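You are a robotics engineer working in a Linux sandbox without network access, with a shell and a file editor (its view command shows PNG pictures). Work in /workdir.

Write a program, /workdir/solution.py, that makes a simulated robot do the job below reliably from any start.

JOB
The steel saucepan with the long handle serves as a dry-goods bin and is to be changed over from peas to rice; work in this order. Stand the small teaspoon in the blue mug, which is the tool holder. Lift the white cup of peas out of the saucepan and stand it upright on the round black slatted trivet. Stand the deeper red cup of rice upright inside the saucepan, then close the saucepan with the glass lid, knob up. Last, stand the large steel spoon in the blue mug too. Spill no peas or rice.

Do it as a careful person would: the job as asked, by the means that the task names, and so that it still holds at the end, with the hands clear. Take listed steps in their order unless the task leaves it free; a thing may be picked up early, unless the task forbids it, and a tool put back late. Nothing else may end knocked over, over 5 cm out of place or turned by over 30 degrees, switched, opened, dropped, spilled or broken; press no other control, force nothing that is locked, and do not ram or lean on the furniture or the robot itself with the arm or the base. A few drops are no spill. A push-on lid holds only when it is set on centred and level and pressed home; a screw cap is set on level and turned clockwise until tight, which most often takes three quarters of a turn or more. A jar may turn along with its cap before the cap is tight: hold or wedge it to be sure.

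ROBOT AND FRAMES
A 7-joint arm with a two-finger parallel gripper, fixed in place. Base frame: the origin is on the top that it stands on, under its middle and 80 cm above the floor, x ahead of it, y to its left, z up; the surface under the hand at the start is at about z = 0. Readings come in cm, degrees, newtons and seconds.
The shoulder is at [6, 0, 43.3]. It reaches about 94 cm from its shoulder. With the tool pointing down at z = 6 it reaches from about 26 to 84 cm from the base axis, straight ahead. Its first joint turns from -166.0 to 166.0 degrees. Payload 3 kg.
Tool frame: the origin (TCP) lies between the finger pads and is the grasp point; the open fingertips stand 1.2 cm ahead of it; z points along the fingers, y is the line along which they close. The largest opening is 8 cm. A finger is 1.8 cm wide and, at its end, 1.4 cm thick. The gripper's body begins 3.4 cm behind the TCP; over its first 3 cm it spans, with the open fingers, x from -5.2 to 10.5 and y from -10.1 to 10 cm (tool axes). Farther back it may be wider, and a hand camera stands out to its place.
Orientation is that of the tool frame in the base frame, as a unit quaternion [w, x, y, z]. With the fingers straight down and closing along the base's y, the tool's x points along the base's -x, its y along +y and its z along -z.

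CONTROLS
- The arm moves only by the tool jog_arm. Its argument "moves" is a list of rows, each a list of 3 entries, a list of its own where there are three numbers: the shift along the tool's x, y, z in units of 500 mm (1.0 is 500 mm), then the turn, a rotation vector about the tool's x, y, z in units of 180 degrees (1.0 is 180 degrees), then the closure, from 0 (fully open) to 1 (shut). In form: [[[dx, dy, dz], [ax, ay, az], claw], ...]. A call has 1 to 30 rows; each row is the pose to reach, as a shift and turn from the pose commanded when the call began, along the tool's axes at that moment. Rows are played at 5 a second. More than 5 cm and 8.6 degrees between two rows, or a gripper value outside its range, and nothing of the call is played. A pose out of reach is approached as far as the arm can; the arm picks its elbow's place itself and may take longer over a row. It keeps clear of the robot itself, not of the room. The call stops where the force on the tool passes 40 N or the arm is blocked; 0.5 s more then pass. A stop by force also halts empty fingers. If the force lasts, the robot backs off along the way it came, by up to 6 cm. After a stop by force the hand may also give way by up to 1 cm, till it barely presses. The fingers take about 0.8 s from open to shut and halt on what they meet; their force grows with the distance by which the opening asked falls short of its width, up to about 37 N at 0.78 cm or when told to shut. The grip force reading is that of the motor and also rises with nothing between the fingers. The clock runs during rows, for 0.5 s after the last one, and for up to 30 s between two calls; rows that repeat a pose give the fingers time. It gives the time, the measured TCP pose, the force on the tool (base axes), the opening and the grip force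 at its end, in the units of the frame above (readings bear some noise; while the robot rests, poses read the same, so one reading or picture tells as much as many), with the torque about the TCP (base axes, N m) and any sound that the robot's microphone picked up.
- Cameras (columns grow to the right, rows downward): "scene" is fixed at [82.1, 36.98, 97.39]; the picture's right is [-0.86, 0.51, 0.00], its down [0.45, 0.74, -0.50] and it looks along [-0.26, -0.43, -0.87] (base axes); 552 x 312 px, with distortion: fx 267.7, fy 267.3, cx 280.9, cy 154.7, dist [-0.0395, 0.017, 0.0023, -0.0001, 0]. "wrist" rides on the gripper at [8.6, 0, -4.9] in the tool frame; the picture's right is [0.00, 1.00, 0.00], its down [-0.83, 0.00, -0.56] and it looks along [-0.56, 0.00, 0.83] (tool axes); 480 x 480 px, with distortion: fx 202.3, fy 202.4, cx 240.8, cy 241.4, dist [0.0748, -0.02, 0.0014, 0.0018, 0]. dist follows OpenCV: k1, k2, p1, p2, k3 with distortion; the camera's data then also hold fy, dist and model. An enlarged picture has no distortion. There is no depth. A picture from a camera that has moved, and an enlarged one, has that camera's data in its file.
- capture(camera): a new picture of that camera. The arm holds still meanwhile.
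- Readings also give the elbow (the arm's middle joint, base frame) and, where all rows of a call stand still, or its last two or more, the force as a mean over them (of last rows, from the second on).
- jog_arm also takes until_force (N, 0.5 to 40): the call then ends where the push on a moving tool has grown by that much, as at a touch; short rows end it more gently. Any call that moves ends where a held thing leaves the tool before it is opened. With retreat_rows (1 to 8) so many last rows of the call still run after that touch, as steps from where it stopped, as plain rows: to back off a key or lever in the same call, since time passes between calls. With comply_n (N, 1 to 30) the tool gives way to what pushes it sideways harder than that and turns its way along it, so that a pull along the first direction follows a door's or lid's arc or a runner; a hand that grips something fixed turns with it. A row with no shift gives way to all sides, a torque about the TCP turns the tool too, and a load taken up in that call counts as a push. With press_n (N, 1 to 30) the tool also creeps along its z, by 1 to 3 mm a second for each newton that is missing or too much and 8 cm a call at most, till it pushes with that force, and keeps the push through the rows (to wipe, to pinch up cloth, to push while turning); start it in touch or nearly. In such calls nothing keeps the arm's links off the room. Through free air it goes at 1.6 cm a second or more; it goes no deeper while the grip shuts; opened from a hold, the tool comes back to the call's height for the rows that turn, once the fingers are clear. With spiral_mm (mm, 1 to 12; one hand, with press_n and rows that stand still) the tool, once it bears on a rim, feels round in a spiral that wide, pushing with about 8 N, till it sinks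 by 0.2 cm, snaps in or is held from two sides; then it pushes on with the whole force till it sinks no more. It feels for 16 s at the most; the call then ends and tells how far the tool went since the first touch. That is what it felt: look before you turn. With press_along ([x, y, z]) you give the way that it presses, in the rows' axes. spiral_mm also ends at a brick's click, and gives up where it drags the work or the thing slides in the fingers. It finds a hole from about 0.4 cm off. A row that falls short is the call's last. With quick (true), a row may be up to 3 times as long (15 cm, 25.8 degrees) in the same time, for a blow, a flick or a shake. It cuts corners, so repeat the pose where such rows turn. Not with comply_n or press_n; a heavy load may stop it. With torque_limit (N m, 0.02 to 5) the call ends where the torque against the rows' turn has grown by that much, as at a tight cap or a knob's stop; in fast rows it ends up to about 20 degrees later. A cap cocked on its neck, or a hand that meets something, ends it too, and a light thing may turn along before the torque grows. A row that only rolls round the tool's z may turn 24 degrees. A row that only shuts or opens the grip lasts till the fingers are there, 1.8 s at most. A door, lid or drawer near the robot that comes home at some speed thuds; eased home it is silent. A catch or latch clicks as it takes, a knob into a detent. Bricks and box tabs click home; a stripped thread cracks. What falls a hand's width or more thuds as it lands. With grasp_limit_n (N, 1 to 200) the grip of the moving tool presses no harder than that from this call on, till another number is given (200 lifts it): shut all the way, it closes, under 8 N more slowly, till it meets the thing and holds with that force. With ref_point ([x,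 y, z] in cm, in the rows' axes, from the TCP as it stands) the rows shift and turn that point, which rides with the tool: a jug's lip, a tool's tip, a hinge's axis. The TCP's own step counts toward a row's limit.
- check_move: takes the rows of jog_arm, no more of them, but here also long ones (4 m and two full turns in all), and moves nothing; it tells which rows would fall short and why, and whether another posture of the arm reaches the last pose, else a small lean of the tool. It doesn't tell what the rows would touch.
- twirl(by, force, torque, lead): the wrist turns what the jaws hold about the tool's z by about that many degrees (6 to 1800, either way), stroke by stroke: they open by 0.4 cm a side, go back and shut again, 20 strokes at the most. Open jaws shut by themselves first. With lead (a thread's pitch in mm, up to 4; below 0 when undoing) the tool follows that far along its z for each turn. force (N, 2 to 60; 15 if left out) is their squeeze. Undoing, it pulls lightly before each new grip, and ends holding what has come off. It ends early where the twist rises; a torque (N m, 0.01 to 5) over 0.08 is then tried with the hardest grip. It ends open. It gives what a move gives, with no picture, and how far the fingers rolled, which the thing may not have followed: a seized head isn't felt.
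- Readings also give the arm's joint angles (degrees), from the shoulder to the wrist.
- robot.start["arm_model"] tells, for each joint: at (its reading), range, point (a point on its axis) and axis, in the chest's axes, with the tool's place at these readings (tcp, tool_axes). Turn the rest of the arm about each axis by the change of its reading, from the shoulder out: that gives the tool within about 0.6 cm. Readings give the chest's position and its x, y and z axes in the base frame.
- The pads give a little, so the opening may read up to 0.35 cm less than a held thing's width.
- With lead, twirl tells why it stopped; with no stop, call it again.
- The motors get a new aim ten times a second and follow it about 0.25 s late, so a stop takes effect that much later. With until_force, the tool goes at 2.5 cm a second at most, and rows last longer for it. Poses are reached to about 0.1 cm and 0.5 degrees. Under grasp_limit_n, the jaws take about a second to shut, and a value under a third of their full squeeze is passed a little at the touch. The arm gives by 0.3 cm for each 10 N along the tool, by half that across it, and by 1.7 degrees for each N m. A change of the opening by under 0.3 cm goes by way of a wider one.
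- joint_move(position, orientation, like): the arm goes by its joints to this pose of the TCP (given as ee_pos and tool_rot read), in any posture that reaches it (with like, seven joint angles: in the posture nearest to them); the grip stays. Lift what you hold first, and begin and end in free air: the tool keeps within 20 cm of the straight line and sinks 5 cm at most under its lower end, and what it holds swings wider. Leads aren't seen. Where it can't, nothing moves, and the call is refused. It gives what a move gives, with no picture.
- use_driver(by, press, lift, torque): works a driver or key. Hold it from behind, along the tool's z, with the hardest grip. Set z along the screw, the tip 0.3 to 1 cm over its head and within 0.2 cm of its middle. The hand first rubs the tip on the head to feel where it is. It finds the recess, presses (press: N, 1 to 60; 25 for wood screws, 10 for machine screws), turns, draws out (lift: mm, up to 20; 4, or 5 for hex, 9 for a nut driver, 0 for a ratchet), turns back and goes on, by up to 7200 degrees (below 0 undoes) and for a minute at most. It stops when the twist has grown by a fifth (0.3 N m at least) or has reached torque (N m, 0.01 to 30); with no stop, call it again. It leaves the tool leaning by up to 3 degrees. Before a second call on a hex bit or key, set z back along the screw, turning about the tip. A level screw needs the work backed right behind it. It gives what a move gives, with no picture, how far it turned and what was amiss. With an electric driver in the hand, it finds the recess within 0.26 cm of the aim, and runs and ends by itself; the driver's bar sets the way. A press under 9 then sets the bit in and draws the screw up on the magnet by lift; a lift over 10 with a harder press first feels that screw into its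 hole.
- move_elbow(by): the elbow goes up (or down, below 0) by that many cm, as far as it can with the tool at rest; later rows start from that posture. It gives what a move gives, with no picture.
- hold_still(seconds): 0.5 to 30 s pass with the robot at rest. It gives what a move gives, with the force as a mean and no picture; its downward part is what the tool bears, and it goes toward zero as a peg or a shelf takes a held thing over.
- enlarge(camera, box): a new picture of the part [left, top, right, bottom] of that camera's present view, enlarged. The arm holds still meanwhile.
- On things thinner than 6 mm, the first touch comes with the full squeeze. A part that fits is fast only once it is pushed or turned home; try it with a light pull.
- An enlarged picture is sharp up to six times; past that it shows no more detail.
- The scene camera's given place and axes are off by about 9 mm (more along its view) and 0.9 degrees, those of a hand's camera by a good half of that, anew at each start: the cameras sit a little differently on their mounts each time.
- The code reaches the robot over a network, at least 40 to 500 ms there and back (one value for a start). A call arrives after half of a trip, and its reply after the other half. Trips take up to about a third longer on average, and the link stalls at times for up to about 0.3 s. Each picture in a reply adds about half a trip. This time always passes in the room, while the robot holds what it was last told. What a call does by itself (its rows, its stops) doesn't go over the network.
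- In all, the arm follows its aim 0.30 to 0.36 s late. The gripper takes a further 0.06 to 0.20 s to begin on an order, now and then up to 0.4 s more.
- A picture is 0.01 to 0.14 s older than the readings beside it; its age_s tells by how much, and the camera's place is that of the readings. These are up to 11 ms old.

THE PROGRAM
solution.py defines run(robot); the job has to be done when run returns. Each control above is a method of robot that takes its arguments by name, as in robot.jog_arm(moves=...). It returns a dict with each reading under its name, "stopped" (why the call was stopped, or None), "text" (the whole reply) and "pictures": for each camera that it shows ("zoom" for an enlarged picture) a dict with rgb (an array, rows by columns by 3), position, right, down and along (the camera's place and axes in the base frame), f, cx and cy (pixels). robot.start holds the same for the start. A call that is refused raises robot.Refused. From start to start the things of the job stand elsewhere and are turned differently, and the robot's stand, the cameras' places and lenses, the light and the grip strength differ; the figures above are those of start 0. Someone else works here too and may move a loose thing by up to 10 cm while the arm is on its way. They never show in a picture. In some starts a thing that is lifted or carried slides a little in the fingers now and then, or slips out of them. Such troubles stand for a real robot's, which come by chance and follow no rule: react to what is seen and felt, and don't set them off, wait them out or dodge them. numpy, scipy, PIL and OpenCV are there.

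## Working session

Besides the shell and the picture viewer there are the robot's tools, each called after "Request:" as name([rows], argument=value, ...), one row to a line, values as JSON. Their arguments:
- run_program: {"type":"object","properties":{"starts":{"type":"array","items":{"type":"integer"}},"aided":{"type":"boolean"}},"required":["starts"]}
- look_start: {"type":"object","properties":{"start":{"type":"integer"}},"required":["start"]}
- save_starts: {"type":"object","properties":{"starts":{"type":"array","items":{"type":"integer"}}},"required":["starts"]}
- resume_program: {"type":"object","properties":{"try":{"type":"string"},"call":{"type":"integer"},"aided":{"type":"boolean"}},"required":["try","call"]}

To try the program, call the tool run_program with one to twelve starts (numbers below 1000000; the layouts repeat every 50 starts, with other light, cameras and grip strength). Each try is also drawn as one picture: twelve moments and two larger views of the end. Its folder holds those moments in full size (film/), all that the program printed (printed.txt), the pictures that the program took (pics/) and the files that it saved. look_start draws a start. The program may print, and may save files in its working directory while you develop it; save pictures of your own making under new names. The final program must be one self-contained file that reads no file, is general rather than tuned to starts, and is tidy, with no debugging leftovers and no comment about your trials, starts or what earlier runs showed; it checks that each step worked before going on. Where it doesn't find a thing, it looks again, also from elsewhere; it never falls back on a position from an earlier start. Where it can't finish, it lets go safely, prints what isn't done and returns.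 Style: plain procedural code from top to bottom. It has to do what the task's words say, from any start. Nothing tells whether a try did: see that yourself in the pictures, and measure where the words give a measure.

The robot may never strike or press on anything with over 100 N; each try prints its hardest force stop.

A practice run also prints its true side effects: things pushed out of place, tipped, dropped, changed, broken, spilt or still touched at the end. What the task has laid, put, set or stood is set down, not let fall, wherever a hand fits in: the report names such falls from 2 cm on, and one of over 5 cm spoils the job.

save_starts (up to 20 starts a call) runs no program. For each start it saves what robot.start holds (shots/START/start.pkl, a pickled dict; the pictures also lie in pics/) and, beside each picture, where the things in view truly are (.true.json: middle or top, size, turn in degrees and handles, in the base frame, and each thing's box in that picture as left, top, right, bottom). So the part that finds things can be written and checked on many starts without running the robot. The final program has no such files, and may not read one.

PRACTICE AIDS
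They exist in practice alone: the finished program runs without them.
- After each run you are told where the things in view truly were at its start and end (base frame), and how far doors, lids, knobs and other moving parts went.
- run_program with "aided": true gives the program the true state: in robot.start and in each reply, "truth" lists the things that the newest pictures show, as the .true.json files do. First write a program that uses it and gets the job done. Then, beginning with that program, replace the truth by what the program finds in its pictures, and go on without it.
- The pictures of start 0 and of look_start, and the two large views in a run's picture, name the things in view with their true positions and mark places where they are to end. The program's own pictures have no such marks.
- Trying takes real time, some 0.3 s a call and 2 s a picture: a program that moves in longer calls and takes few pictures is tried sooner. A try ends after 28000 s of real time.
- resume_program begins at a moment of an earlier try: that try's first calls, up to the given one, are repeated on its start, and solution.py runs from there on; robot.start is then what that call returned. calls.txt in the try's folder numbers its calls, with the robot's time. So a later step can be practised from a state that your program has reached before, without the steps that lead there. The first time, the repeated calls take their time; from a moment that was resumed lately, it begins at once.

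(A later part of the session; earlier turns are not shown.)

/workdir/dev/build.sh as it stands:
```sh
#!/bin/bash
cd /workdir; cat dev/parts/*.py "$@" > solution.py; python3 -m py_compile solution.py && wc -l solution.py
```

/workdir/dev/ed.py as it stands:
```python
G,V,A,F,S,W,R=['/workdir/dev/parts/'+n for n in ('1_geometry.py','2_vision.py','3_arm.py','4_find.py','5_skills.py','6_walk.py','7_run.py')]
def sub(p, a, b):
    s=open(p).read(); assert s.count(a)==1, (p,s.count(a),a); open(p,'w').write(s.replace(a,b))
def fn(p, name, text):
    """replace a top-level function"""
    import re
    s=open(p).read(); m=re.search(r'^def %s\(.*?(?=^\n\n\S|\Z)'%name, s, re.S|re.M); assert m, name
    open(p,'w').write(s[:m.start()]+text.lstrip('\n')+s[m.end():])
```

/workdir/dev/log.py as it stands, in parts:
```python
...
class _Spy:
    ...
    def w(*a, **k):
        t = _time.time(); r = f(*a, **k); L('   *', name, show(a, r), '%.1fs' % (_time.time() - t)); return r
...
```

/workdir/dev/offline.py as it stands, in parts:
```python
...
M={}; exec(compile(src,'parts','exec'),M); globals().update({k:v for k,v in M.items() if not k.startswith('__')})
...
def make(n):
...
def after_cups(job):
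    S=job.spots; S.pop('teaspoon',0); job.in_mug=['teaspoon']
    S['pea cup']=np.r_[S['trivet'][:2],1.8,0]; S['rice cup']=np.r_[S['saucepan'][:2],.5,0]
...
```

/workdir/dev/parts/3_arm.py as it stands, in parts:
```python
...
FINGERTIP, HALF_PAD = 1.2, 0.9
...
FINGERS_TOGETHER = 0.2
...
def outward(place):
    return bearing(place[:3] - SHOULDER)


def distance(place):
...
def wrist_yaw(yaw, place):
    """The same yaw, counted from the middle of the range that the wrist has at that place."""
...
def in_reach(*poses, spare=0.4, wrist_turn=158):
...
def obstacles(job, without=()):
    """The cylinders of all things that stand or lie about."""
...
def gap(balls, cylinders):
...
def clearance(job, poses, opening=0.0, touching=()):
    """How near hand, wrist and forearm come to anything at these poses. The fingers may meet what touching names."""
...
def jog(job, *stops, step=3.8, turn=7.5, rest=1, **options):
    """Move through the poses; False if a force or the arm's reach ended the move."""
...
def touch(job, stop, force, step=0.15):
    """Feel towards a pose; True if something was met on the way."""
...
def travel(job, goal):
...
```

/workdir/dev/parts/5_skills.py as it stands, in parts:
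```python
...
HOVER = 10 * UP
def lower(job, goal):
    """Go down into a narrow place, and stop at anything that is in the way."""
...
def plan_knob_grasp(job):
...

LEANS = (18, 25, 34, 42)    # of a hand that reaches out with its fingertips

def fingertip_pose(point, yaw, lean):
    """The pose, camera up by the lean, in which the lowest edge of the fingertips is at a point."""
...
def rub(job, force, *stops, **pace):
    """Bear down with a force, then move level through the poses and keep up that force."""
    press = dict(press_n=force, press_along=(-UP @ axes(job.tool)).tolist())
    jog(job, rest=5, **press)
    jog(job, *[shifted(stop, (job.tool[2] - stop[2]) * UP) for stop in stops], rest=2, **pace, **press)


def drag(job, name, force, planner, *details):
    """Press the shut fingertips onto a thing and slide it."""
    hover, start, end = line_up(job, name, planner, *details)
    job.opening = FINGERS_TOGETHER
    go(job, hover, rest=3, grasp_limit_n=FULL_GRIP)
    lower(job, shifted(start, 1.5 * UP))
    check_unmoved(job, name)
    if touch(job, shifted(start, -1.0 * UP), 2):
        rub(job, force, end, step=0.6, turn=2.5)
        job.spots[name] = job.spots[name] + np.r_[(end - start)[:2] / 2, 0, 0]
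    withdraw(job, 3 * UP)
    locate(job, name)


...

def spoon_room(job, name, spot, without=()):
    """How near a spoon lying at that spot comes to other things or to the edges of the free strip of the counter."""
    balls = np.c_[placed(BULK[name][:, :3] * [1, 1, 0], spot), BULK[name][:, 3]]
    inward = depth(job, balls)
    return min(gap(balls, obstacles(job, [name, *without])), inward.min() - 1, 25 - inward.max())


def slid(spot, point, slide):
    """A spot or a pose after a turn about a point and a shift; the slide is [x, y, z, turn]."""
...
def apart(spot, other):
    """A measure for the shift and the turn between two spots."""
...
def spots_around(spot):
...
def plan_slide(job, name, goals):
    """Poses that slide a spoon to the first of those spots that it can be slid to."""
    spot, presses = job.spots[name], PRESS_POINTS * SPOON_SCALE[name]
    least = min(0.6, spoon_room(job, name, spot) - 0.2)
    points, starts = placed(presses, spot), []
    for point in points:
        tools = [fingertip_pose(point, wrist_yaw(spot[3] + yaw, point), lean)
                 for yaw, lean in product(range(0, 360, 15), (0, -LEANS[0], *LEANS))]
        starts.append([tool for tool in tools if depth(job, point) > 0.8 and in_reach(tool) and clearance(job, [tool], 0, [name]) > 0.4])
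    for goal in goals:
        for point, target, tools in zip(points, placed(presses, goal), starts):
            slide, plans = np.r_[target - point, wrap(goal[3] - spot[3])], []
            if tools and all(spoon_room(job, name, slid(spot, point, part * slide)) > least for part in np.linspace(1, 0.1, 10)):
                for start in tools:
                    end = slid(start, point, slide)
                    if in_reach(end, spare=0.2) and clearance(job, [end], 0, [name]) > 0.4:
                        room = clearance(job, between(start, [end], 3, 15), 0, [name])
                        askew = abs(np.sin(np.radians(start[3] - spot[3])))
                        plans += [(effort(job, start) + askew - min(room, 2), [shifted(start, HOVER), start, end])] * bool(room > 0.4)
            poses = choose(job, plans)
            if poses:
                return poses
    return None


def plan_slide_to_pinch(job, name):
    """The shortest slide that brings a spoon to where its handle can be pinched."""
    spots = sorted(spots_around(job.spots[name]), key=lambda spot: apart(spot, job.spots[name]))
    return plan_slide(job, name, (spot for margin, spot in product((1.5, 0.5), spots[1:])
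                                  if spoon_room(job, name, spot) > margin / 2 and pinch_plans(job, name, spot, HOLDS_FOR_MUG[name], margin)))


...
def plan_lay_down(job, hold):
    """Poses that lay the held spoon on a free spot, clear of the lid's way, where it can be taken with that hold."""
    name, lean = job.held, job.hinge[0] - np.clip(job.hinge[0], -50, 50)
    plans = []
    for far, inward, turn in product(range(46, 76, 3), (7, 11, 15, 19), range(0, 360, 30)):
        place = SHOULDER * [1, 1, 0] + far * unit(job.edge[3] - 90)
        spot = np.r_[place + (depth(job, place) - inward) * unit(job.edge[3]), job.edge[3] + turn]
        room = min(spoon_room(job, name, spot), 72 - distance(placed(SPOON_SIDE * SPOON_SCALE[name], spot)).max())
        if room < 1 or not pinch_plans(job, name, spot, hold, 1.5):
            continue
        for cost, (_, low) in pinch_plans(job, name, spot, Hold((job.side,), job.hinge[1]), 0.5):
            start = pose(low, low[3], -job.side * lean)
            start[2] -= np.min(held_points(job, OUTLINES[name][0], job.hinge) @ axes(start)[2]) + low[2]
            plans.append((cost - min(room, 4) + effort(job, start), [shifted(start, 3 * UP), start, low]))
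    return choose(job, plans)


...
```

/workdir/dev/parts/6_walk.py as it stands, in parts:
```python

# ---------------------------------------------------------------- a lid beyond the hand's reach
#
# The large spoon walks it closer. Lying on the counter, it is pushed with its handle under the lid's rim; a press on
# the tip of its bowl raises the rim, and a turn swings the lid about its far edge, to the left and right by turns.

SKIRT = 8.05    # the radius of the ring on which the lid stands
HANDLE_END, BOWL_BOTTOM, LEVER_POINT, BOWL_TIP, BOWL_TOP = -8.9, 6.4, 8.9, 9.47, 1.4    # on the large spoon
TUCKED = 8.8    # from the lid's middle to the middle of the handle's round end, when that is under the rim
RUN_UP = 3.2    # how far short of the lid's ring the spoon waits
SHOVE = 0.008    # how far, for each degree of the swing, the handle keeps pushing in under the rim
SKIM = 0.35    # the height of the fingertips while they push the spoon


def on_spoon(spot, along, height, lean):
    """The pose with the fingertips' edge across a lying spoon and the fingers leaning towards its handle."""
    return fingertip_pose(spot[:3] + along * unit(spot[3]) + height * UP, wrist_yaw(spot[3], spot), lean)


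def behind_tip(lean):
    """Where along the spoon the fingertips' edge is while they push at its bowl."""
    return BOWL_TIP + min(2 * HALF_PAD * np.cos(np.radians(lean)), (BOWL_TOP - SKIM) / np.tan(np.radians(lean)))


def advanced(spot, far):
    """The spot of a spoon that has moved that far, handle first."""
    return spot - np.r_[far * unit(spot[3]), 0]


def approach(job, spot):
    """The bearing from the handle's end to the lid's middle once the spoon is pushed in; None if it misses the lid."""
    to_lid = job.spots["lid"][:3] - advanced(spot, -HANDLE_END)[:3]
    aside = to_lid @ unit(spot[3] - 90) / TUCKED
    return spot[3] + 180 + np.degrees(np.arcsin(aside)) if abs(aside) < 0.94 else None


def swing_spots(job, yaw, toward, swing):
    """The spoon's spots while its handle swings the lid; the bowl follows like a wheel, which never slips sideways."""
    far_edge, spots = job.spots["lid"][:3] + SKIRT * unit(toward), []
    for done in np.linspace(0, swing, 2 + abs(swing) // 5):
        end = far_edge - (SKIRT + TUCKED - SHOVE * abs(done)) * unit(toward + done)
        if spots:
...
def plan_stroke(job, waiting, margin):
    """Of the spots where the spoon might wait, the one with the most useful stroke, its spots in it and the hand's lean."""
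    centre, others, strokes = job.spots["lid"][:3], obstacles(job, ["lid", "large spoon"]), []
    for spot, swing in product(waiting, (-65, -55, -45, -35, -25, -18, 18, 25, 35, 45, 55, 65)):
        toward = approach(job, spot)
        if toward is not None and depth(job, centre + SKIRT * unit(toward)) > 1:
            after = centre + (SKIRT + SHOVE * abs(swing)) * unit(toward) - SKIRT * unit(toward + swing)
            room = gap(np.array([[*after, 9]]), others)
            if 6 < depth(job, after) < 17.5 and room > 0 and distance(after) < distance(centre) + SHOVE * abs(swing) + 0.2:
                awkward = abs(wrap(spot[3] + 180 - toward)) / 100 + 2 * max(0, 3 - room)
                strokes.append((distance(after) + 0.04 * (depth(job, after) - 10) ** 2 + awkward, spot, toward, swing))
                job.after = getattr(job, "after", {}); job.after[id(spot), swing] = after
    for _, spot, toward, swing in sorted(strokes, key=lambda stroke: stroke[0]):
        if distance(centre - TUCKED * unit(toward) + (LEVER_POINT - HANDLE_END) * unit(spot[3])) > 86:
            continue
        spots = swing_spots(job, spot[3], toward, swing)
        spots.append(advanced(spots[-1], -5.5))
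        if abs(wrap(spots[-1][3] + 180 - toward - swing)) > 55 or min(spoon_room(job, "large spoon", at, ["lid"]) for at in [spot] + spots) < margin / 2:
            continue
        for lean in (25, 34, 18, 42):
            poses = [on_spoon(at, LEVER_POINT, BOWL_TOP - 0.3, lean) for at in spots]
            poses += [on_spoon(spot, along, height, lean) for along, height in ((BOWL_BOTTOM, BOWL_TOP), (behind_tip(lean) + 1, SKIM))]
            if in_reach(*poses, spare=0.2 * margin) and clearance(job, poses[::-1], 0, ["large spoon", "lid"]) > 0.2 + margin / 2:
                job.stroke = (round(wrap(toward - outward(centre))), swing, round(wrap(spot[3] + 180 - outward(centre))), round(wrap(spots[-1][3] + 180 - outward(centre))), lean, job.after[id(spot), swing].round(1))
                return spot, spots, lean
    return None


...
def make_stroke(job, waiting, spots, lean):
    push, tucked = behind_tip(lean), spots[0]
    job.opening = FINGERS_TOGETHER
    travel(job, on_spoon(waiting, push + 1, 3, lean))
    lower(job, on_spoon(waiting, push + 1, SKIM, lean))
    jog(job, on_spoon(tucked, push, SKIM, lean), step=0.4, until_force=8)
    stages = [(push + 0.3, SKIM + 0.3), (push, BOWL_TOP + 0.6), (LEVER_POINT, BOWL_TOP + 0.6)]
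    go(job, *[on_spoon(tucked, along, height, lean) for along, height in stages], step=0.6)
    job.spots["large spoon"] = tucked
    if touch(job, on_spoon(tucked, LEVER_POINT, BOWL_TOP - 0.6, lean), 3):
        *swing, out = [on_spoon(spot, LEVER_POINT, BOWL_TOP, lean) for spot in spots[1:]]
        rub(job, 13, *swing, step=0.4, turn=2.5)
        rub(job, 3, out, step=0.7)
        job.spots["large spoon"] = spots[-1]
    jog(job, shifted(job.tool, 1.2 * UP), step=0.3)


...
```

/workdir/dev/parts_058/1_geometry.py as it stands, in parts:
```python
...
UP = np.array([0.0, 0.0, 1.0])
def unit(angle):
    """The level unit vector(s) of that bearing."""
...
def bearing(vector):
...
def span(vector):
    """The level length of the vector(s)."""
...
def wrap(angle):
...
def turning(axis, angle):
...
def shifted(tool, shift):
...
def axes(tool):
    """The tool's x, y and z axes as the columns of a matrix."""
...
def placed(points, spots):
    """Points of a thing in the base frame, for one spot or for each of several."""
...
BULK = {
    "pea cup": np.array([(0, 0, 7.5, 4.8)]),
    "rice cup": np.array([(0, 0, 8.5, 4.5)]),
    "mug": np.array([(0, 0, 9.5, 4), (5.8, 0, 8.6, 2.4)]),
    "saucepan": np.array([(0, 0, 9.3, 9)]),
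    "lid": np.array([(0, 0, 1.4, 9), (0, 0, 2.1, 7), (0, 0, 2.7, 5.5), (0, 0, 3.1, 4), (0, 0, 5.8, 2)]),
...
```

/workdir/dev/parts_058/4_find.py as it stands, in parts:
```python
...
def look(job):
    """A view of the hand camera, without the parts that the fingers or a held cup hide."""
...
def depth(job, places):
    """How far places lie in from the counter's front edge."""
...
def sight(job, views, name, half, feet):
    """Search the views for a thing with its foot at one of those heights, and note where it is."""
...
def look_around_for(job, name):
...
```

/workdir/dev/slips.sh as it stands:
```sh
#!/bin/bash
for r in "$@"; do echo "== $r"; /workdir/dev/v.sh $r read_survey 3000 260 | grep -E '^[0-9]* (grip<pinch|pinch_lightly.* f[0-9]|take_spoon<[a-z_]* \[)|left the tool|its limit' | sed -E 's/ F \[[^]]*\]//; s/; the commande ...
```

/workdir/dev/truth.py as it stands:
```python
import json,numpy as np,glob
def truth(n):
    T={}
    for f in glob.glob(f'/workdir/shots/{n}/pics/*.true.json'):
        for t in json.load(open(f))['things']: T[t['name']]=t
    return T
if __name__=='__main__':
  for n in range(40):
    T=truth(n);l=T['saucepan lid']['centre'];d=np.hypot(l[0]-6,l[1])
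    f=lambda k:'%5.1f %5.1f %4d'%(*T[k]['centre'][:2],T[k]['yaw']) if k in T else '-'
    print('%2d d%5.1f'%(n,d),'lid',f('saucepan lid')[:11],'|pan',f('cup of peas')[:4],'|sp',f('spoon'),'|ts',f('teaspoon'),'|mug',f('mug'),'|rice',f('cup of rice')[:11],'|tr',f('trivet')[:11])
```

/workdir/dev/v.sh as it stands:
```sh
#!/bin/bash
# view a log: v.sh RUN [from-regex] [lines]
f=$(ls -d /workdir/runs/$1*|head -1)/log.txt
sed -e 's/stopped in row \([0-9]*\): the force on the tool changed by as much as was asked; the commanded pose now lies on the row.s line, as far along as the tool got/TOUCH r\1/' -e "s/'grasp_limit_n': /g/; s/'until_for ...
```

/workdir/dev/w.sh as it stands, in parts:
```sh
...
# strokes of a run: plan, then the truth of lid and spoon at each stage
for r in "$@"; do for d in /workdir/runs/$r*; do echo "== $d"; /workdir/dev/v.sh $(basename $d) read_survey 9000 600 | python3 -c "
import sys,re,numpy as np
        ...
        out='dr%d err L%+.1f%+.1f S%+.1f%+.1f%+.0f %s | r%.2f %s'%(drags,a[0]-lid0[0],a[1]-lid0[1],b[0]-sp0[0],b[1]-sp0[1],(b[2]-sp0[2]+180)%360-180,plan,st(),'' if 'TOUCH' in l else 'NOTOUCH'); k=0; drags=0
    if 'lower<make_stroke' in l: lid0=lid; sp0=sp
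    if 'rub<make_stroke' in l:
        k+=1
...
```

```bash
cd /workdir && for d in runs/05[568]_* runs/061_*; do dev/v.sh $(basename $d) read_survey 9000 300 | grep -E -A2 '^[0-9]* pinch_lightly.* f[0-9]' | grep -E '^[0-9]* (take_spoon)' | sed -E 's/ F \[[^]]*\]//; s/take_spoon<[a-z_]*//; s/\(\[[-0-9.]*,[-0-9.]*,/(z/; s/ \[[-0-9.]*,[-0-9.]*,/ [z/' | cut -c1-62 | paste - - | sed "s/^/$(basename $d | sed s/_start/_/) /"; done
```

```text
055_10 50  [z10.62] w 0.85 f3.0 teaspoon(z5.9],-117.0,59)	51  [z10.61] w 0.74 
055_10 207  [z13.63] w 1.13 f2.5 spoon(z7.9],10.0,58)	208  [z13.63] w 1.04 
055_3 35  [z10.45] w 0.88 f3.2 teaspoon(z5.7],-180.0,56)	36  [z10.44] w 0.88 f3.0 
055_3 169  [z13.72] w 1.15 f1.8 spoon(z7.9],-76.0,58)	170  [z13.71] w 1.06 f29.2 
055_5 54  [z10.64] w 0.84 f4.4 teaspoon(z5.8],89.0,57)	55  [z10.63] w 0.77 
055_7 34  [z10.61] w 0.88 f2.2 teaspoon(z5.9],-148.0,59)	35  [z10.6] w 0.78 f23.6 
055_7 191  [z14.3] w 3.92 f3.2 spoon(z8.9],176.0,56)	192  [z14.28] w 3.88 f28.3 
055_7 294  [z13.65] w 1.13 f2.2 spoon(z7.8],150.0,58)	295  [z13.65] w 1.07 f29.1 
055_8 33  [z10.6] w 0.89 f3.0 teaspoon(z5.8],93.0,57)	34  [z10.64] w 0.76 
055_8 139  [z13.66] w 1.16 f3.2 spoon(z7.8],-20.0,58)	140  [z13.66] w 1.04 
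055_8 169  [z14.32] w 3.93 f2.1 spoon(z8.9],-32.0,56)	170  [z14.3] w 3.87 
055_8 286  [z13.77] w 1.17 f3.3 spoon(z7.9],149.0,58)	287  [z13.77] w 1.03 
055_9 42  [z10.71] w 0.85 teaspoon(z0.7],62.0,0)	43  [z10.7] w 0.11 
055_9 63  [z10.57] w 0.84 f3.4 teaspoon(z5.8],63.0,58)	64  [z10.57] w 0.73 
055_9 197  [z13.75] w 1.15 f2.6 spoon(z7.8],80.0,57)	198  [z13.75] w 1.03 
056_11 33  [z10.61] w 0.86 f1.3 teaspoon(z5.9],-91.0,59)	34  [z10.61] w 0.1 teaspoon(z0.7],-92.0,13)
056_11 64  [z10.65] w 0.84 f3.2 teaspoon(z5.9],-91.0,59)	65  [z10.65] w 0.76 f21.1 
056_11 201  [z13.78] w 1.15 f1.9 spoon(z7.9],-179.0,58)	202  [z13.77] w 1.06 f28.8 
056_13 32  [z10.49] w 0.8 f1.5 teaspoon(z5.9],79.0,59)	33  [z10.49] w 0.73 
056_13 166  [z13.8] w 1.16 f2.2 spoon(z7.9],-51.0,58)	167  [z13.8] w 1.04 
056_15 72  [z10.66] w 0.83 f2.6 teaspoon(z5.9],-7.0,59)	73  [z10.66] w 0.76 
056_15 484  [z10.42] w 0.83 f3.2 teaspoon(z8.7],35.0,160)	485  [z10.41] w 0.77 
056_15 527  [z10.54] w 0.9 f2.3 teaspoon(z6.1],-31.0,123)	528  [z10.54] w 0.83 
056_15 651  [z13.83] w 1.14 f1.7 spoon(z8.0],-7.0,59)	652  [z13.83] w 1.01 
056_16 35  [z10.54] w 0.87 f1.4 teaspoon(z5.9],-11.0,59)	36  [z10.54] w 0.74 f21.4 
056_16 183  [z13.71] w 1.15 spoon(z7.9],-10.0,58)	184  [z13.7] w 1.06 
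056_17 34  [z10.48] w 0.86 f2.3 teaspoon(z5.8],10.0,57)	35  [z10.48] w 0.75 f25.4 
056_17 222  [z13.73] w 1.15 f1.6 spoon(z7.9],-179.0,58)	223  [z13.73] w 1.06 f24.2 
056_18 35  [z10.64] w 0.82 f2.4 teaspoon(z5.9],-166.0,59)	36  [z10.63] w 0.77 f17.3 
056_21 33  [z10.65] w 0.85 f1.4 teaspoon(z5.9],-179.0,59)	34  [z10.65] w 0.74 
056_22 36  [z10.63] w 0.87 f3.4 teaspoon(z5.9],-141.0,59)	37  [z10.62] w 0.87 f3.8 
056_22 127  [z14.31] w 3.93 f2.2 spoon(z8.8],166.0,58)	128  [z14.29] w 3.88 f28.7 
056_22 286  [z13.71] w 1.16 f2.2 spoon(z7.8],151.0,57)	287  [z13.71] w 1.05 f28.2 
056_24 35  [z10.63] w 0.85 f2.5 teaspoon(z5.9],176.0,58)	36  [z10.63] w 0.78 f16.3 
056_24 173  [z13.77] w 1.16 f1.5 spoon(z7.9],25.0,58)	174  [z13.76] w 1.06 f21.7 
056_25 34  [z10.6] w 0.82 f2.9 teaspoon(z5.9],61.0,59)	35  [z10.6] w 0.82 f3.2 
056_25 119  [z14.24] w 3.94 f1.8 spoon(z8.7],137.0,60)	120  [z14.22] w 3.89 f27.3 
056_25 302  [z13.69] w 1.17 f2.0 spoon(z7.9],-166.0,58)	303  [z13.69] w 1.03 f27.7 
056_26 35  [z10.63] w 0.82 f3.6 teaspoon(z5.9],10.0,60)	36  [z10.63] w 0.76 
056_26 197  [z13.6] w 1.15 f1.7 spoon(z7.8],74.0,57)	198  [z13.6] w 1.04 
056_5 48  [z10.63] w 0.84 f3.6 teaspoon(z5.8],89.0,58)	49  [z10.63] w 0.73 
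056_5 139  [z13.67] w 1.16 f3.4 spoon(z7.8],-179.0,57)	140  [z13.67] w 1.04 
056_5 192  [z15.17] w 3.94 f3.8 spoon(z9.2],-178.0,53)	193  [z15.15] w 3.84 
056_5 291  [z13.67] w 1.16 f1.8 spoon(z7.8],-173.0,57)	292  [z13.67] w 1.05 
056_5 328  [z15.02] w 3.93 spoon(z0.9],-179.0,17)	329  [z15.02] w 0.24 
056_5 350  [z15.09] w 3.93 f3.3 spoon(z8.8],180.0,59)	351  [z15.07] w 3.85 
056_5 457  [z14.38] w 3.83 stopped in row 20: the held thing left th	631  [z14.28] w 3.94 f3.4 spoon(z9.6],176.0,45)
056_5 632  [z14.26] w 3.87 	
058_14 76  [z10.63] w 0.85 f2.3 teaspoon(z5.9],-79.0,59)	77  [z10.63] w 0.74 
058_14 173  [z13.74] w 1.18 f3.6 spoon(z7.8],-125.0,57)	174  [z13.73] w 1.07 
058_14 243  [z14.98] w 3.94 f3.8 spoon(z9.1],-178.0,55)	244  [z15.01] w 3.88 
058_14 498  [z14.32] w 3.93 f3.4 spoon(z9.4],163.0,49)	499  [z14.29] w 3.88 
058_14 630  [z13.74] w 1.12 f3.3 spoon(z7.8],179.0,58)	631  [z13.74] w 1.04 
058_18 35  [z10.61] w 0.84 f1.7 teaspoon(z5.8],-166.0,58)	36  [z10.6] w 0.76 f21.9 
058_18 148  [z13.67] w 1.16 f1.5 spoon(z7.9],-20.0,58)	149  [z13.66] w 1.06 f21.7 
058_18 180  [z14.3] w 3.93 f2.0 spoon(z8.6],-32.0,61)	181  [z14.3] w 3.91 f21.1 
058_18 306  [z13.72] w 1.16 f1.4 spoon(z7.9],149.0,58)	307  [z13.72] w 1.06 f21.5 
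058_21 68  [z10.58] w 0.89 f1.5 teaspoon(z5.8],-180.0,58)	69  [z10.58] w 0.77 
058_21 207  [z13.77] w 1.16 f1.4 spoon(z7.9],176.0,58)	208  [z13.77] w 1.05 
058_25 34  [z10.58] w 0.84 f2.9 teaspoon(z5.9],61.0,59)	35  [z10.58] w 0.73 f28.8 
058_25 122  [z14.26] w 3.93 f2.0 spoon(z8.7],137.0,59)	123  [z14.28] w 3.89 f27.8 
058_25 302  [z13.74] w 1.15 f1.9 spoon(z7.9],-165.0,59)	303  [z13.73] w 1.05 f28.0 
061_32 33  [z10.57] w 0.84 f2.3 teaspoon(z5.8],2.0,57)	34  [z10.56] w 0.79 
061_32 75  [z10.52] w 0.88 f3.8 teaspoon(z6.0],21.0,127)	76  [z10.51] w 0.88 f4.0 
061_32 556  [z13.79] w 1.15 f2.2 spoon(z7.9],155.0,59)	557  [z13.78] w 1.05 
061_5 59  [z10.57] w 0.85 f1.4 teaspoon(z5.9],89.0,59)	60  [z10.57] w 0.14 teaspoon(z0.7],90.0,18)
```

```bash
cd /workdir
python3 - <<'E'
import sys; sys.path.insert(0,'dev')
from ed import *
fn(S,'spoon_room','''
def spoon_room(job, name, spot, without=()):
    """How near a spoon lying at that spot comes to other things, and to the two edges of the free strip of the counter."""
    balls = np.c_[placed(BULK[name][:, :3] * [1, 1, 0], spot), BULK[name][:, 3]]
    inward = depth(job, balls)
    return np.array([gap(balls, obstacles(job, [name, *without])), inward.min() - 1, 25 - inward.max()])
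''')
sub(S,"least = min(0.6, spoon_room(job, name, spot) - 0.2)","least = np.minimum(0.6, spoon_room(job, name, spot) - 0.2)")
sub(S,"all(spoon_room(job, name, slid(spot, point, part * slide)) > least for part","all(all(spoon_room(job, name, slid(spot, point, part * slide)) > least) for part")
sub(S,"if spoon_room(job, name, spot) > margin / 2 and","if min(spoon_room(job, name, spot)) > margin / 2 and")
sub(S,"room = min(spoon_room(job, name, spot), 72","room = min(*spoon_room(job, name, spot), 72")
sub(W,'min(spoon_room(job, "large spoon", at, ["lid"]) for at in [spot] + spots)','np.min([spoon_room(job, "large spoon", at, ["lid"]) for at in [spot] + spots])')
sub(W,"rub(job, 13,","rub(job, 11.5,")
E
cat > /tmp/f.py <<'E'
import sys,time; sys.path.insert(0,'/workdir/dev')
from offline import *
M['LEVER_POINT']=LP=float(sys.argv[1]); M['TUCKED']=TK=float(sys.argv[2]); M['SHOVE']=SH=float(sys.argv[3])
def options(job):
    c=job.spots['lid'][:3]; out=[]; o=outward(c)
    for t,sw in product(range(-45,46,5),(-30,-22,-15,15,22,30)):
        after=c+(SKIRT+SH*abs(sw))*unit(o+t)-SKIRT*unit(o+t+sw)
        if distance(after)>distance(c)+.3 or not 6<depth(job,after)<17.5: continue
        best=None
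        for h in range(-24,19,3):
            spots=swing_spots(job,o+h+180,o+t,sw); spots.append(advanced(spots[-1],-5.5))
            for lean in (34,38,42,46):
                poses=[on_spoon(at,LP,1.1,lean) for at in spots]
                if in_reach(*poses,spare=.1):
                    r=clearance(job,poses,0,['large spoon','lid'])
                    if best is None or r>best[0]: best=(round(r,1),h,lean)
        if best and best[0]>.3: out.append((round(distance(after)-distance(c),2),t,sw,best,round(after[1],1)))
    return out
for n,xy in eval(sys.argv[4]):
    job=make(n); after_cups(job)
    if xy: job.spots['lid'][:2]=xy
    o=options(job); print(n,job.spots['lid'][:2],'%.1f'%distance(job.spots['lid']))
    for sg in (1,-1): print('    ',[(float(a),b,c,(float(d[0]),d[1],d[2]),float(e)) for a,b,c,d,e in sorted(x for x in o if x[2]*sg>0)[:3]])
E
python3 /tmp/f.py 8.9 8.8 .008 "[(27,0),(27,(116,.6)),(27,(116,6)),(28,0),(37,0),(2,0)]" > /tmp/o1 & python3 /tmp/f.py 9.1 9.0 .004 "[(27,0),(27,(116,.6)),(27,(116,6)),(28,0),(37,0),(2,0)]" > /tmp/o2; wait; cat /tmp/o1 /tmp/o2
```

```text
27 [116.6   3.2] 110.6
     [(-0.54, -25, 22, (1.6, 3, 38), 0.1), (-0.5, -25, 15, (1.7, 0, 38), 1.1), (-0.43, -25, 30, (0.7, 9, 42), -1.0)]
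     [(-0.14, 15, -15, (0.6, -12, 38), 5.3), (0.05, 10, -15, (1.2, -18, 46), 5.3), (0.23, 5, -15, (1.2, -18, 46), 5.3)]
27 [116.    0.6] 110.0
     [(-1.15, -35, 30, (1.1, 3, 42), -3.5), (-1.07, -35, 22, (1.4, 0, 42), -2.3), (-0.85, -35, 15, (1.2, 0, 42), -1.3)]
     [(-0.14, 15, -15, (0.8, -21, 42), 2.7), (0.05, 10, -15, (1.2, -15, 34), 2.7), (0.23, 5, -15, (1.5, -21, 42), 2.7)]
27 [116.   6.] 110.2
     [(-0.81, -30, 22, (2.1, 0, 38), 3.0), (-0.79, -30, 30, (2.1, 6, 38), 1.8), (-0.68, -30, 15, (2.1, -3, 38), 4.0)]
     []
28 [116.2   1.8] 110.2
     [(-0.81, -30, 22, (0.5, 0, 46), -1.2), (-0.68, -30, 15, (1.6, -6, 42), -0.2), (-0.5, -25, 15, (1.6, -6, 42), -0.3)]
     [(-0.14, 15, -15, (1.1, -21, 46), 3.9), (0.05, 10, -15, (1.1, -21, 46), 3.9), (0.23, 5, -15, (1.1, -21, 46), 3.9)]
37 [116.8   0. ] 110.8
     [(-0.54, -25, 22, (0.5, 3, 42), -3.1), (-0.5, -25, 15, (1.1, -3, 42), -2.1), (-0.32, -20, 15, (1.0, -3, 42), -2.1)]
     []
2 [119.1  -0.5] 113.1
     []
     []
27 [116.6   3.2] 110.6
     [(-0.9, -30, 30, (1.1, 6, 42), -0.9), (-0.88, -30, 22, (1.6, 0, 42), 0.2), (-0.73, -30, 15, (1.7, 3, 38), 1.2)]
     [(-0.56, 25, -15, (0.7, -15, 42), 5.2), (-0.38, 20, -15, (0.7, -15, 38), 5.3), (-0.2, 15, -15, (0.9, -18, 42), 5.3)]
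27 [116.    0.6] 110.0
     [(-1.25, -35, 30, (1.4, 3, 38), -3.4), (-1.14, -35, 22, (2.1, -3, 38), -2.3), (-0.9, -35, 15, (1.7, -3, 38), -1.3)]
     [(-0.73, 30, -15, (0.7, -18, 42), 2.6), (-0.56, 25, -15, (0.8, -18, 38), 2.6), (-0.38, 20, -15, (0.4, -18, 38), 2.7)]
27 [116.   6.] 110.2
     [(-1.25, -35, 30, (2.1, 6, 38), 1.9), (-1.14, -35, 22, (2.1, 0, 38), 3.1), (-0.9, -35, 15, (2.1, 0, 38), 4.1)]
     []
28 [116.2   1.8] 110.2
     [(-1.14, -35, 22, (1.6, -3, 42), -1.1), (-0.9, -35, 15, (1.6, -3, 42), -0.1), (-0.88, -30, 22, (1.6, -3, 42), -1.2)]
     [(-0.38, 20, -15, (0.6, -21, 46), 3.9), (-0.2, 15, -15, (1.3, -21, 42), 3.9), (-0.01, 10, -15, (1.5, -21, 42), 3.9)]
37 [116.8   0. ] 110.8
     [(-0.88, -30, 22, (1.1, 0, 42), -2.9), (-0.73, -30, 15, (0.8, 0, 42), -2.0), (-0.62, -25, 22, (0.9, 0, 42), -3.0)]
     [(-0.2, 15, -15, (0.4, -18, 42), 2.1), (-0.01, 10, -15, (0.5, -15, 38), 2.1), (0.17, 5, -15, (0.6, -15, 38), 2.1)]
2 [119.1  -0.5] 113.1
     []
     []
```

```bash
cd /workdir && python3 - <<'E'
import sys; sys.path.insert(0,'dev')
from ed import *
open(W,'w').write('''

# ---------------------------------------------------------------- a lid beyond the hand's reach
#
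# The large spoon walks it closer. Lying on the counter, it is pushed with its handle under the lid's rim; a press on
# the tip of its bowl raises the rim, and a turn swings the lid about its far edge, to the left and right by turns.

SKIRT = 8.05    # the radius of the ring on which the lid stands
TUCKED = 8.95    # from the lid's middle to the middle of the handle's round end, when that is under the rim
HANDLE_END, BOWL_BOTTOM, LEVER_POINT, BOWL_TIP = -8.9, 6.4, 9.1, 9.47    # along the large spoon
BOWL_TOP, SKIM = 1.4, 0.35    # the heights of the fingertips on the bowl, and while they push at its tip
RUN_UP, RUN_OUT = 3.3, 5.5    # how far the spoon goes forwards before a stroke and back after it
SHOVE = 0.005    # how far, for each degree of the swing, the handle keeps pushing in under the rim


def on_spoon(spot, along, height, lean):
    """The pose with the fingertips' edge across a lying spoon and the fingers leaning towards its handle."""
    return fingertip_pose(spot[:3] + along * unit(spot[3]) + height * UP, wrist_yaw(spot[3], spot), lean)


def advanced(spot, far):
    """The spot of a spoon that has moved that far, handle first."""
    return spot - np.r_[far * unit(spot[3]), 0]


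def swing_spots(lid, yaw, toward, swing):
    """The spoon's spots while its handle swings the lid; the bowl follows like a wheel, which never slips sideways."""
    far_edge, spots = lid[:3] + SKIRT * unit(toward), []
    for done in np.linspace(0, swing, 2 + abs(swing) // 5):
        end = far_edge - (SKIRT + TUCKED - SHOVE * abs(done)) * unit(toward + done)
        if spots:
            yaw += wrap(bearing(advanced(spots[-1], -BOWL_BOTTOM)[:3] - end) - yaw)
        spots.append(advanced(np.r_[end, yaw], HANDLE_END))
    return spots + [advanced(spots[-1], -RUN_OUT)]


def stroke_poses(waiting, spots, lean):
    """The poses that push the spoon in and step over its tip, and those that lever and swing it."""
    behind = BOWL_TIP + min(2 * HALF_PAD * np.cos(np.radians(lean)), (BOWL_TOP - SKIM) / np.tan(np.radians(lean)))
    stages = [(waiting, behind + 1, SKIM), (spots[0], behind, SKIM), (spots[0], behind + 0.3, SKIM + 0.3),
              (spots[0], behind, BOWL_TOP + 0.6), (spots[0], LEVER_POINT, BOWL_TOP + 0.6)]
    return [on_spoon(*stage, lean) for stage in stages], [on_spoon(spot, LEVER_POINT, BOWL_TOP - 0.5, lean) for spot in spots]


def possible_strokes(job, lid, swings):
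    """The strokes that the arm can make at a lid in that place, the most useful first.

    Each is the lid's place after it, the spot where the spoon waits for it, its swing and the hand's lean.
    """
    others, ahead, wishes = obstacles(job, ["lid", "large spoon"]), outward(lid), []
    for toward, swing in product(ahead + np.arange(-70, 71, 5), swings):
        after = lid[:3] + (SKIRT + SHOVE * abs(swing)) * unit(toward) - SKIRT * unit(toward + swing)
        room = gap(np.array([[*after, 9]]), others)
        if (6 < depth(job, after) < 17.5 and depth(job, lid[:3] + SKIRT * unit(toward)) > 1
                and room > 0 and distance(after) < distance(lid) + 0.3):
            wishes.append((distance(after) + 0.04 * (depth(job, after) - 9) ** 2 + max(0, 2 - room), toward, swing, after))
    for _, toward, swing, after in sorted(wishes, key=lambda wish: wish[0]):
        for heading in sorted(ahead + np.arange(-39, 19, 3), key=lambda heading: abs(heading - toward)):
            tip = lid[:3] - TUCKED * unit(toward) - (LEVER_POINT - HANDLE_END) * unit(heading)
            if abs(heading - toward) > 60 or distance(tip) > 85.5:
                continue
            spots = swing_spots(lid, heading + 180, toward, swing)
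            waiting = advanced(spots[0], -RUN_UP)
            room = np.min([spoon_room(job, "large spoon", spot, ["lid"]) for spot in [waiting] + spots])
            for lean in LEANS if room > 0.3 and abs(wrap(spots[-1][3] + 180 - toward - swing)) < 55 else ():
                pushing, levering = stroke_poses(waiting, spots, lean)
                poses = [levering[0], *levering[-2:], pushing[0], on_spoon(waiting, BOWL_BOTTOM, BOWL_TOP, lean)]
                if in_reach(*poses, spare=0.1) and clearance(job, poses, 0, ["large spoon", "lid"]) > 0.4:
                    job.stroke = (round(wrap(toward - ahead)), swing, round(wrap(heading - ahead)), round(wrap(spots[-1][3] + 180 - ahead)), lean, after.round(1))
                    yield after, waiting, swing, lean
                    break
            else:
                continue
            break


def plan_stroke(job):
    """The most useful stroke after which the lid can still be swung back towards the counter's front."""
    inwards = int(np.sign(np.cross(unit(outward(job.spots["lid"])), unit(job.edge[3]))[2]))
    deepest = np.inf
    for after, *stroke in possible_strokes(job, job.spots["lid"], (-35, -28, -21, -15, 15, 21, 28, 35)):
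        keep = job.stroke
        if depth(job, after) < deepest:
            if stroke[1] * inwards < 0 or distance(after) < 85 or any(possible_strokes(job, after, [-15 * inwards])):
                job.stroke = keep
                return stroke
            deepest = depth(job, after) - 0.3
    return None


def plan_slide_to_wait(job, goal):
    """The slide that brings the large spoon to a spot, or else nearest to it."""
    now = job.spots["large spoon"]
    nearer = sorted((spot for spot in spots_around(now) if apart(spot, goal) < apart(now, goal) - 3), key=lambda spot: apart(spot, goal))
    return plan_slide(job, "large spoon", [goal] * bool(abs(wrap(goal[3] - now[3])) < 100) + nearer)


def watch(job):
    """Find the lid and the spoon in one picture."""
    travel(job, on_spoon(job.spots["large spoon"], BOWL_BOTTOM, 15, 38))
    view = look(job)
    for name in ("lid", "large spoon"):
        if not sight(job, [view], name, 12, (0,)):
            look_around_for(job, name)


def make_stroke(job, swing, lean):
    lid, waiting = job.spots["lid"], job.spots["large spoon"]
    aside = (lid - advanced(waiting, -HANDLE_END))[:3] @ unit(waiting[3] - 90) / TUCKED
    spots = swing_spots(lid, waiting[3], waiting[3] + 180 + np.degrees(np.arcsin(np.clip(aside, -1, 1))), swing)
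    (behind, pushed, *step_over), (pressed, *swung, out) = stroke_poses(waiting, spots, lean)
    job.opening = FINGERS_TOGETHER
    travel(job, shifted(behind, 3 * UP))
    lower(job, behind)
    jog(job, pushed, step=0.4, until_force=8)
    jog(job, *step_over, step=0.6)
    job.spots["large spoon"] = spots[0]
    if touch(job, pressed, 3):
        jog(job, shifted(job.tool, -0.55 * UP), step=0.15)
        jog(job, *level(job, swung), step=0.4, turn=2.5)
        jog(job, shifted(job.tool, 0.43 * UP), step=0.15)
        jog(job, *level(job, [out]), step=0.7)
        job.spots["large spoon"] = spots[-1]
    jog(job, shifted(job.tool, 1.2 * UP), step=0.3)


def walk_lid(job):
    for _ in range(40):
        stroke = None if plan_knob_grasp(job) else plan_stroke(job)
        if not stroke:
            return
        (waiting, swing, lean), lid = stroke, job.spots["lid"]
        for _ in range(6):
            drag(job, "large spoon", 4, plan_slide_to_wait, waiting)
            if apart(job.spots["large spoon"], waiting) < 1.5:
                break
        watch(job)
        if apart(job.spots["large spoon"], waiting) + span(job.spots["lid"] - lid) < 2.2:
            make_stroke(job, swing, lean)
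            watch(job)
''')
fn(S,'rub','''
def level(job, stops):
    """The same poses at the tool's present height."""
    return [shifted(stop, (job.tool[2] - stop[2]) * UP) for stop in stops]
''')
sub(S,"        rub(job, force, end, step=0.6, turn=2.5)\n",'''        press = dict(press_n=force, press_along=(-UP @ axes(job.tool)).tolist())
        jog(job, rest=5, **press)
        jog(job, *level(job, [end]), step=0.6, turn=2.5, rest=2, **press)
''')
sub(S,"LEANS = (18, 25, 34, 42)","LEANS = (25, 18, 34, 40, 45)")
sub(S,"(0, -LEANS[0], *LEANS)","(0, -18, *LEANS)")
E
cat > dev/t_strokes.py <<'E'
import sys,time; sys.path.insert(0,'/workdir/dev')
from offline import *
def apply(job,name,p):
    _,a,b=p; s=job.spots[name]; turn=b[3]-a[3]
    job.spots[name]=np.r_[(b[:3]+turning(UP,turn)@(s[:3]-a[:3]))[:2],0,s[3]+turn]; job.tool=shifted(b,HOVER)
def walk(job,verbose=True):
    out=''
    for k in range(40):
        if plan_knob_grasp(job): return True,k,out
        p=plan_stroke(job)
        if not p: return False,k,out+'X %s'%job.spots['lid'][:2]
        for i in range(6):
            q=plan_slide_to_wait(job,p[0])
            if q is None: return False,k,out+'NOSLIDE %s %s'%(job.spots['large spoon'].round(),p[0].round())
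            apply(job,'large spoon',q); out+='s'
            if apart(job.spots['large spoon'],p[0])<1.5: break
        lid=job.spots['lid']; sp=swing_spots(lid,p[0][3],outward(lid)+job.stroke[0],p[1])
        job.spots['lid']=np.r_[job.stroke[5],0]; job.spots['large spoon']=sp[-1]
        out+='%+d[%.1f %.0f] '%(p[1],distance(job.spots['lid']),depth(job,job.spots['lid']))
    return False,k,out
if __name__=='__main__':
  for n in map(int,sys.argv[1:]):
    job=make(n); after_cups(job); d=distance(job.spots['lid']); t=time.time()
    ok,k,out=walk(job); print(n,'%.1f'%d,out,'|',ok,k,round(time.time()-t),'s',flush=True)
E
python3 dev/t_strokes.py 4 7 18 19 22 25 32 36 37 > /tmp/o1 & python3 dev/t_strokes.py 12 33 31 14 5 27 28 2 > /tmp/o2; wait; cat /tmp/o1 /tmp/o2
```

```text
4 100.3 ss+21[98.2 13] s-28[97.0 9] s+21[95.0 12] s+21[92.9 14] s-28[91.7 10] s+28[89.3 13] s-28[88.1 9] s+28[85.7 13]  | True 8 22 s
7 96.5 s-28[95.3 10] s+28[92.9 13] s-28[91.7 9] s+21[89.7 12] s+21[87.6 14] s-28[86.4 10] s+28[84.0 13]  | True 7 18 s
18 98.9 sss+21[96.9 11] s+21[94.8 13] s-28[93.6 10] s+28[91.2 13] s-28[90.0 9] s+21[88.0 12] s-28[86.5 8] s+35[84.1 12]  | True 8 20 s
19 102.9 s+28[100.4 13] s-28[99.2 9] s+21[97.2 12] s+21[95.1 14] s-28[93.9 10] s+28[91.5 13] s-28[90.3 9] s+21[88.3 12] s-21[87.0 9] s+21[85.0 11]  | True 10 24 s
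22 101.6 s-35[99.6 8] s+28[97.7 11] s+21[95.6 13] s-28[94.4 10] s+21[92.4 12] s+21[90.3 14] s-28[89.1 10] s+28[86.7 13] s-28[85.5 10]  | True 9 22 s
25 104.3 s-28[102.4 10] s-21[100.6 8] s+35[98.2 12] s-28[96.5 9] s+35[93.7 13] s-21[92.7 11] s+28[90.0 14] s-21[88.9 11] s+35[85.8 15]  | True 9 18 s
32 104.0 ss+21[102.0 11] s+21[99.9 13] s-28[98.7 9] s+21[96.7 12] s+21[94.6 14] s-28[93.4 10] s+28[91.0 13] s-28[89.8 9] s+28[87.4 13] s-28[86.2 9] s+21[84.2 11]  | True 11 31 s
36 96.5 s+21[94.4 13] s-28[93.2 9] s+21[91.2 12] s-21[89.9 9] s+21[87.9 11] s-28[86.4 8] s+35[84.0 12]  | True 7 21 s
37 110.8 ss-15[110.8 12] s-15[110.7 10] s-15[110.5 8] s+15[109.8 10] s+21[108.7 12] s-21[107.9 10] s+28[105.7 13] s-28[104.5 9] s+21[102.5 11] s+21[100.4 13] s-35[99.2 9] s+21[97.2 11] s-28[95.7 8] s+15[94.5 9] s-28[92.6 6] s+15[91.8 8] s-15[90.6 6] s+15[89.6 8] s-15[88.4 7] X [94.1  7.1] | False 19 38 s
12 105.5 ssss+35[102.8 14] s-21[101.7 11] s+28[98.9 14] s-21[97.8 11] s+28[95.1 14] s-21[94.0 11] s+28[91.3 14] s-21[90.2 12] s+28[87.5 15] s-35[86.7 10] s+28[84.0 13]  | True 11 31 s
33 107.4 ss-21[106.1 9] s+21[104.1 12] s-21[102.6 9] s+21[100.6 11] s-21[99.1 9] s+21[97.1 11] s+21[95.0 13] s-28[93.8 10] s+28[91.4 13] s-28[90.2 9] s+21[88.2 11] s+21[86.1 13] s-28[84.9 10]  | True 13 29 s
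31 107.6 ss+21[105.6 12] s-28[104.1 8] s+35[101.6 13] s-28[100.4 9] s+21[98.4 11] s+21[96.3 13] s-28[95.1 10] s+21[93.1 12] s+21[91.0 14] s-28[89.8 10] s+28[87.4 13] s-28[86.2 10] s+28[83.8 13]  | True 13 29 s
14 108.1 ss-21[106.8 8] s+35[104.3 12] s-28[103.1 9] s+21[101.1 11] s+21[99.0 13] s-28[97.8 9] s+21[95.8 12] s-28[94.3 8] s+35[91.9 12] s-35[90.3 8] s+35[87.9 12] s-35[85.9 8] s+35[83.5 12]  | True 13 24 s
5 109.3 ss-15[108.4 9] s+28[106.5 13] s-35[104.9 8] s+35[102.4 12] s-28[101.2 9] s+21[99.2 11] s+21[97.1 13] s-28[95.9 9] s+21[93.9 12] s+21[91.8 14] s-28[90.6 10] s+28[88.2 13] s-28[87.0 9] s+28[84.6 13]  | True 14 34 s
27 110.6 s-15[110.1 9] s+15[109.2 11] s-21[108.2 8] s+28[106.0 11] s+21[103.9 13] s-28[102.7 10] s+21[100.7 12] s-21[99.4 9] s+21[97.4 12] s-28[95.9 8] s+35[93.5 12] s-35[91.9 8] s+35[89.5 12] s-35[87.5 8] s+35[85.1 12]  | True 15 31 s
28 110.2 ss-15[109.9 10] s+15[109.1 12] s-15[108.3 10] s+28[106.1 13] s-28[104.9 10] s+21[102.9 12] s-28[101.8 8] s+35[99.3 13] s-28[98.1 9] s+21[96.1 11] s-28[94.6 8] s+15[93.4 9] s-28[91.5 6] s+15[90.7 8] s-15[89.3 7] s+15[88.3 9] s-21[86.5 6] s+15[85.7 8] s-21[84.0 6]  | True 19 33 s
2 113.1 X [119.1  -0.5] | False 0 0 s
```

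```bash
cd /workdir && sed -i "s/if 'rub<make_stroke' in l:/if re.match(r'[0-9]* make_stroke<',l) and k>=0:/; s/if 'lower<make_stroke' in l: lid0=lid; sp0=sp/if 'lower<make_stroke' in l: lid0=lid; sp0=sp; k=-1/; s/^k=0/k=-1/" dev/w.sh && python3 - <<'E'
s=open('/workdir/dev/w.sh').read()
s=s.replace("python3 -c","python3 -W ignore -c")
open('/workdir/dev/w.sh','w').write(s)
E
dev/build.sh dev/log.py
```

```text
1345 solution.py
```

Request:
run_program(starts=[27,28], aided=true)

```text
start 27: the program ran to its end; ended at 578 s after 293 calls; force stops 0; side effects: none; picture: runs/062_start27/film.png
truly, at the start (base frame, cm): teaspoon middle [86.8, 5.8, 0.7], turned 171.0 degrees; mug middle [93.5, -19.2, 4.8], turned 3.0 degrees; cup of peas middle [77.0, -19.0, 4.3], turned 180.0 degrees; trivet middle [38.7, 2.1, 0.9], turned 62.0 degrees; cup of rice middle [62.1, -14.4, 4.3], turned 0.0 degrees; saucepan middle [77.0, -27.4, 4.9], turned -90.0 degrees; saucepan lid middle [116.6, 3.2, 2.9], turned 62.0 degrees; spoon middle [79.7, -0.1, 0.9], turned 180.0 degrees; skimmer middle [26.3, -38.5, 24.2], turned 149.0 degrees; aluminium pot middle [35.0, -41.5, 18.4], turned 180.0 degrees; quail egg middle [32.8, -46.3, 20.3], turned -171.0 degrees; quail egg middle [37.2, -40.8, 18.1], turned -32.0 degrees; quail egg middle [36.8, -45.9, 20.0], turned 25.0 degrees; quail egg middle [34.6, -44.6, 19.0], turned -111.0 degrees; quail egg middle [39.7, -42.7, 18.5], turned -31.0 degrees; quail egg middle [34.4, -41.9, 17.7], turned 29.0 degrees
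truly, at the end (base frame, cm): teaspoon middle [89.1, -18.4, 7.4], turned -12.0 degrees; mug middle [93.5, -19.2, 4.8], turned 3.0 degrees; cup of peas middle [38.7, 2.1, 5.6], turned -161.0 degrees; trivet middle [38.7, 2.1, 0.9], turned 62.0 degrees; cup of rice middle [77.1, -19.0, 4.8], turned -151.0 degrees; saucepan middle [77.0, -27.4, 4.9], turned -90.0 degrees; saucepan lid middle [116.6, 3.2, 2.9], turned 62.0 degrees; spoon middle [99.3, 3.1, 1.4], turned 175.0 degrees
truly, parts that move: left burner knob turns from 0 (shut) to 160 (open) degrees: 0 at the start, 0 to 0 on the way, 0 at the end; right pot cupboard door turns from 0 (shut) to 108 (open) degrees: 0 at the start, 0 to 0 on the way, 0 at the end; top counter unit drawer slides from 0 (shut) to 475 (open) mm: 0 at the start, 0 to 0 on the way, 0 at the end; right burner knob turns from 0 (shut) to 160 (open) degrees: 0 at the start, 0 to 0 on the way, 0 at the end; second counter unit drawer slides from 0 (shut) to 475 (open) mm: 0 at the start, 0 to 0 on the way, 0 at the end; left pot cupboard door turns from 0 (shut) to 108 (open) degrees: 0 at the start, 0 to 0 on the way, 0 at the end
Trouble: the hand finds no way to the mug.
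Trouble: the hand finds no way to the large spoon.
Trouble: the hand finds no way to the large spoon.
Trouble: the hand finds no way to the large spoon.
Trouble: the hand finds no way to the large spoon.
Trouble: the hand finds no way to the large spoon.
Trouble: the hand finds no way to the large spoon.
Trouble: the hand finds no way to the large spoon.
Trouble: the hand finds no way to the large spoon.
Trouble: the hand finds no way to the large spoon.
Trouble: the hand finds no way to the large spoon.
Trouble: the hand finds no way to the large spoon.
Trouble: the hand finds no way to the large spoon.
Trouble: the hand finds no way to the large spoon.
Trouble: the hand finds no way to the large spoon.
Not done: lid onto the saucepan, large spoon into the mug.

start 28: the program ran to its end; ended at 627 s after 252 calls; force stops 0; side effects: none; picture: runs/062_start28/film.png
truly, at the start (base frame, cm): teaspoon middle [89.0, 3.0, 0.7], turned 180.0 degrees; mug middle [91.5, -10.7, 4.8], turned 85.0 degrees; cup of peas middle [77.0, -19.0, 4.3], turned 180.0 degrees; trivet middle [42.8, -7.1, 0.9], turned 7.0 degrees; cup of rice middle [61.1, -30.8, 4.3], turned -167.0 degrees; saucepan middle [77.0, -27.4, 4.9], turned -90.0 degrees; saucepan lid middle [116.2, 1.8, 2.9], turned 3.0 degrees; spoon middle [79.7, -0.1, 0.9], turned 180.0 degrees
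truly, at the end (base frame, cm): teaspoon middle [88.7, -12.0, 7.4], turned -8.0 degrees; mug middle [91.5, -10.7, 4.8], turned 85.0 degrees; cup of peas middle [42.8, -7.0, 5.6], turned -180.0 degrees; trivet middle [42.8, -7.1, 0.9], turned 7.0 degrees; cup of rice middle [77.0, -19.0, 4.8], turned -151.0 degrees; saucepan middle [77.0, -27.4, 4.9], turned -90.0 degrees; saucepan lid middle [116.2, 1.8, 2.9], turned 3.0 degrees; spoon middle [98.5, 2.3, 0.9], turned 157.0 degrees
truly, parts that move: left burner knob turns from 0 (shut) to 160 (open) degrees: 0 at the start, 0 to 0 on the way, 0 at the end; right pot cupboard door turns from 0 (shut) to 108 (open) degrees: 0 at the start, 0 to 0 on the way, 0 at the end; top counter unit drawer slides from 0 (shut) to 475 (open) mm: 0 at the start, 0 to 0 on the way, 0 at the end; second counter unit drawer slides from 0 (shut) to 475 (open) mm: 0 at the start, 0 to 0 on the way, 0 at the end; left pot cupboard door turns from 0 (shut) to 108 (open) degrees: 0 at the start, 0 to 0 on the way, 0 at the end
Trouble: the hand finds no way to the large spoon.
Trouble: the hand finds no way to the large spoon.
Trouble: the hand finds no way to the large spoon.
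Trouble: the hand finds no way to the large spoon.
Trouble: the hand finds no way to the large spoon.
Trouble: the hand finds no way to the large spoon.
Trouble: the hand finds no way to the large spoon.
Trouble: the hand finds no way to the large spoon.
Trouble: the hand finds no way to the large spoon.
Trouble: the hand finds no way to the large spoon.
Trouble: the hand finds no way to the large spoon.
Trouble: the hand finds no way to the large spoon.
Trouble: the hand finds no way to the large spoon.
Trouble: the hand finds no way to the large spoon.
Not done: lid onto the saucepan, large spoon into the mug.
```

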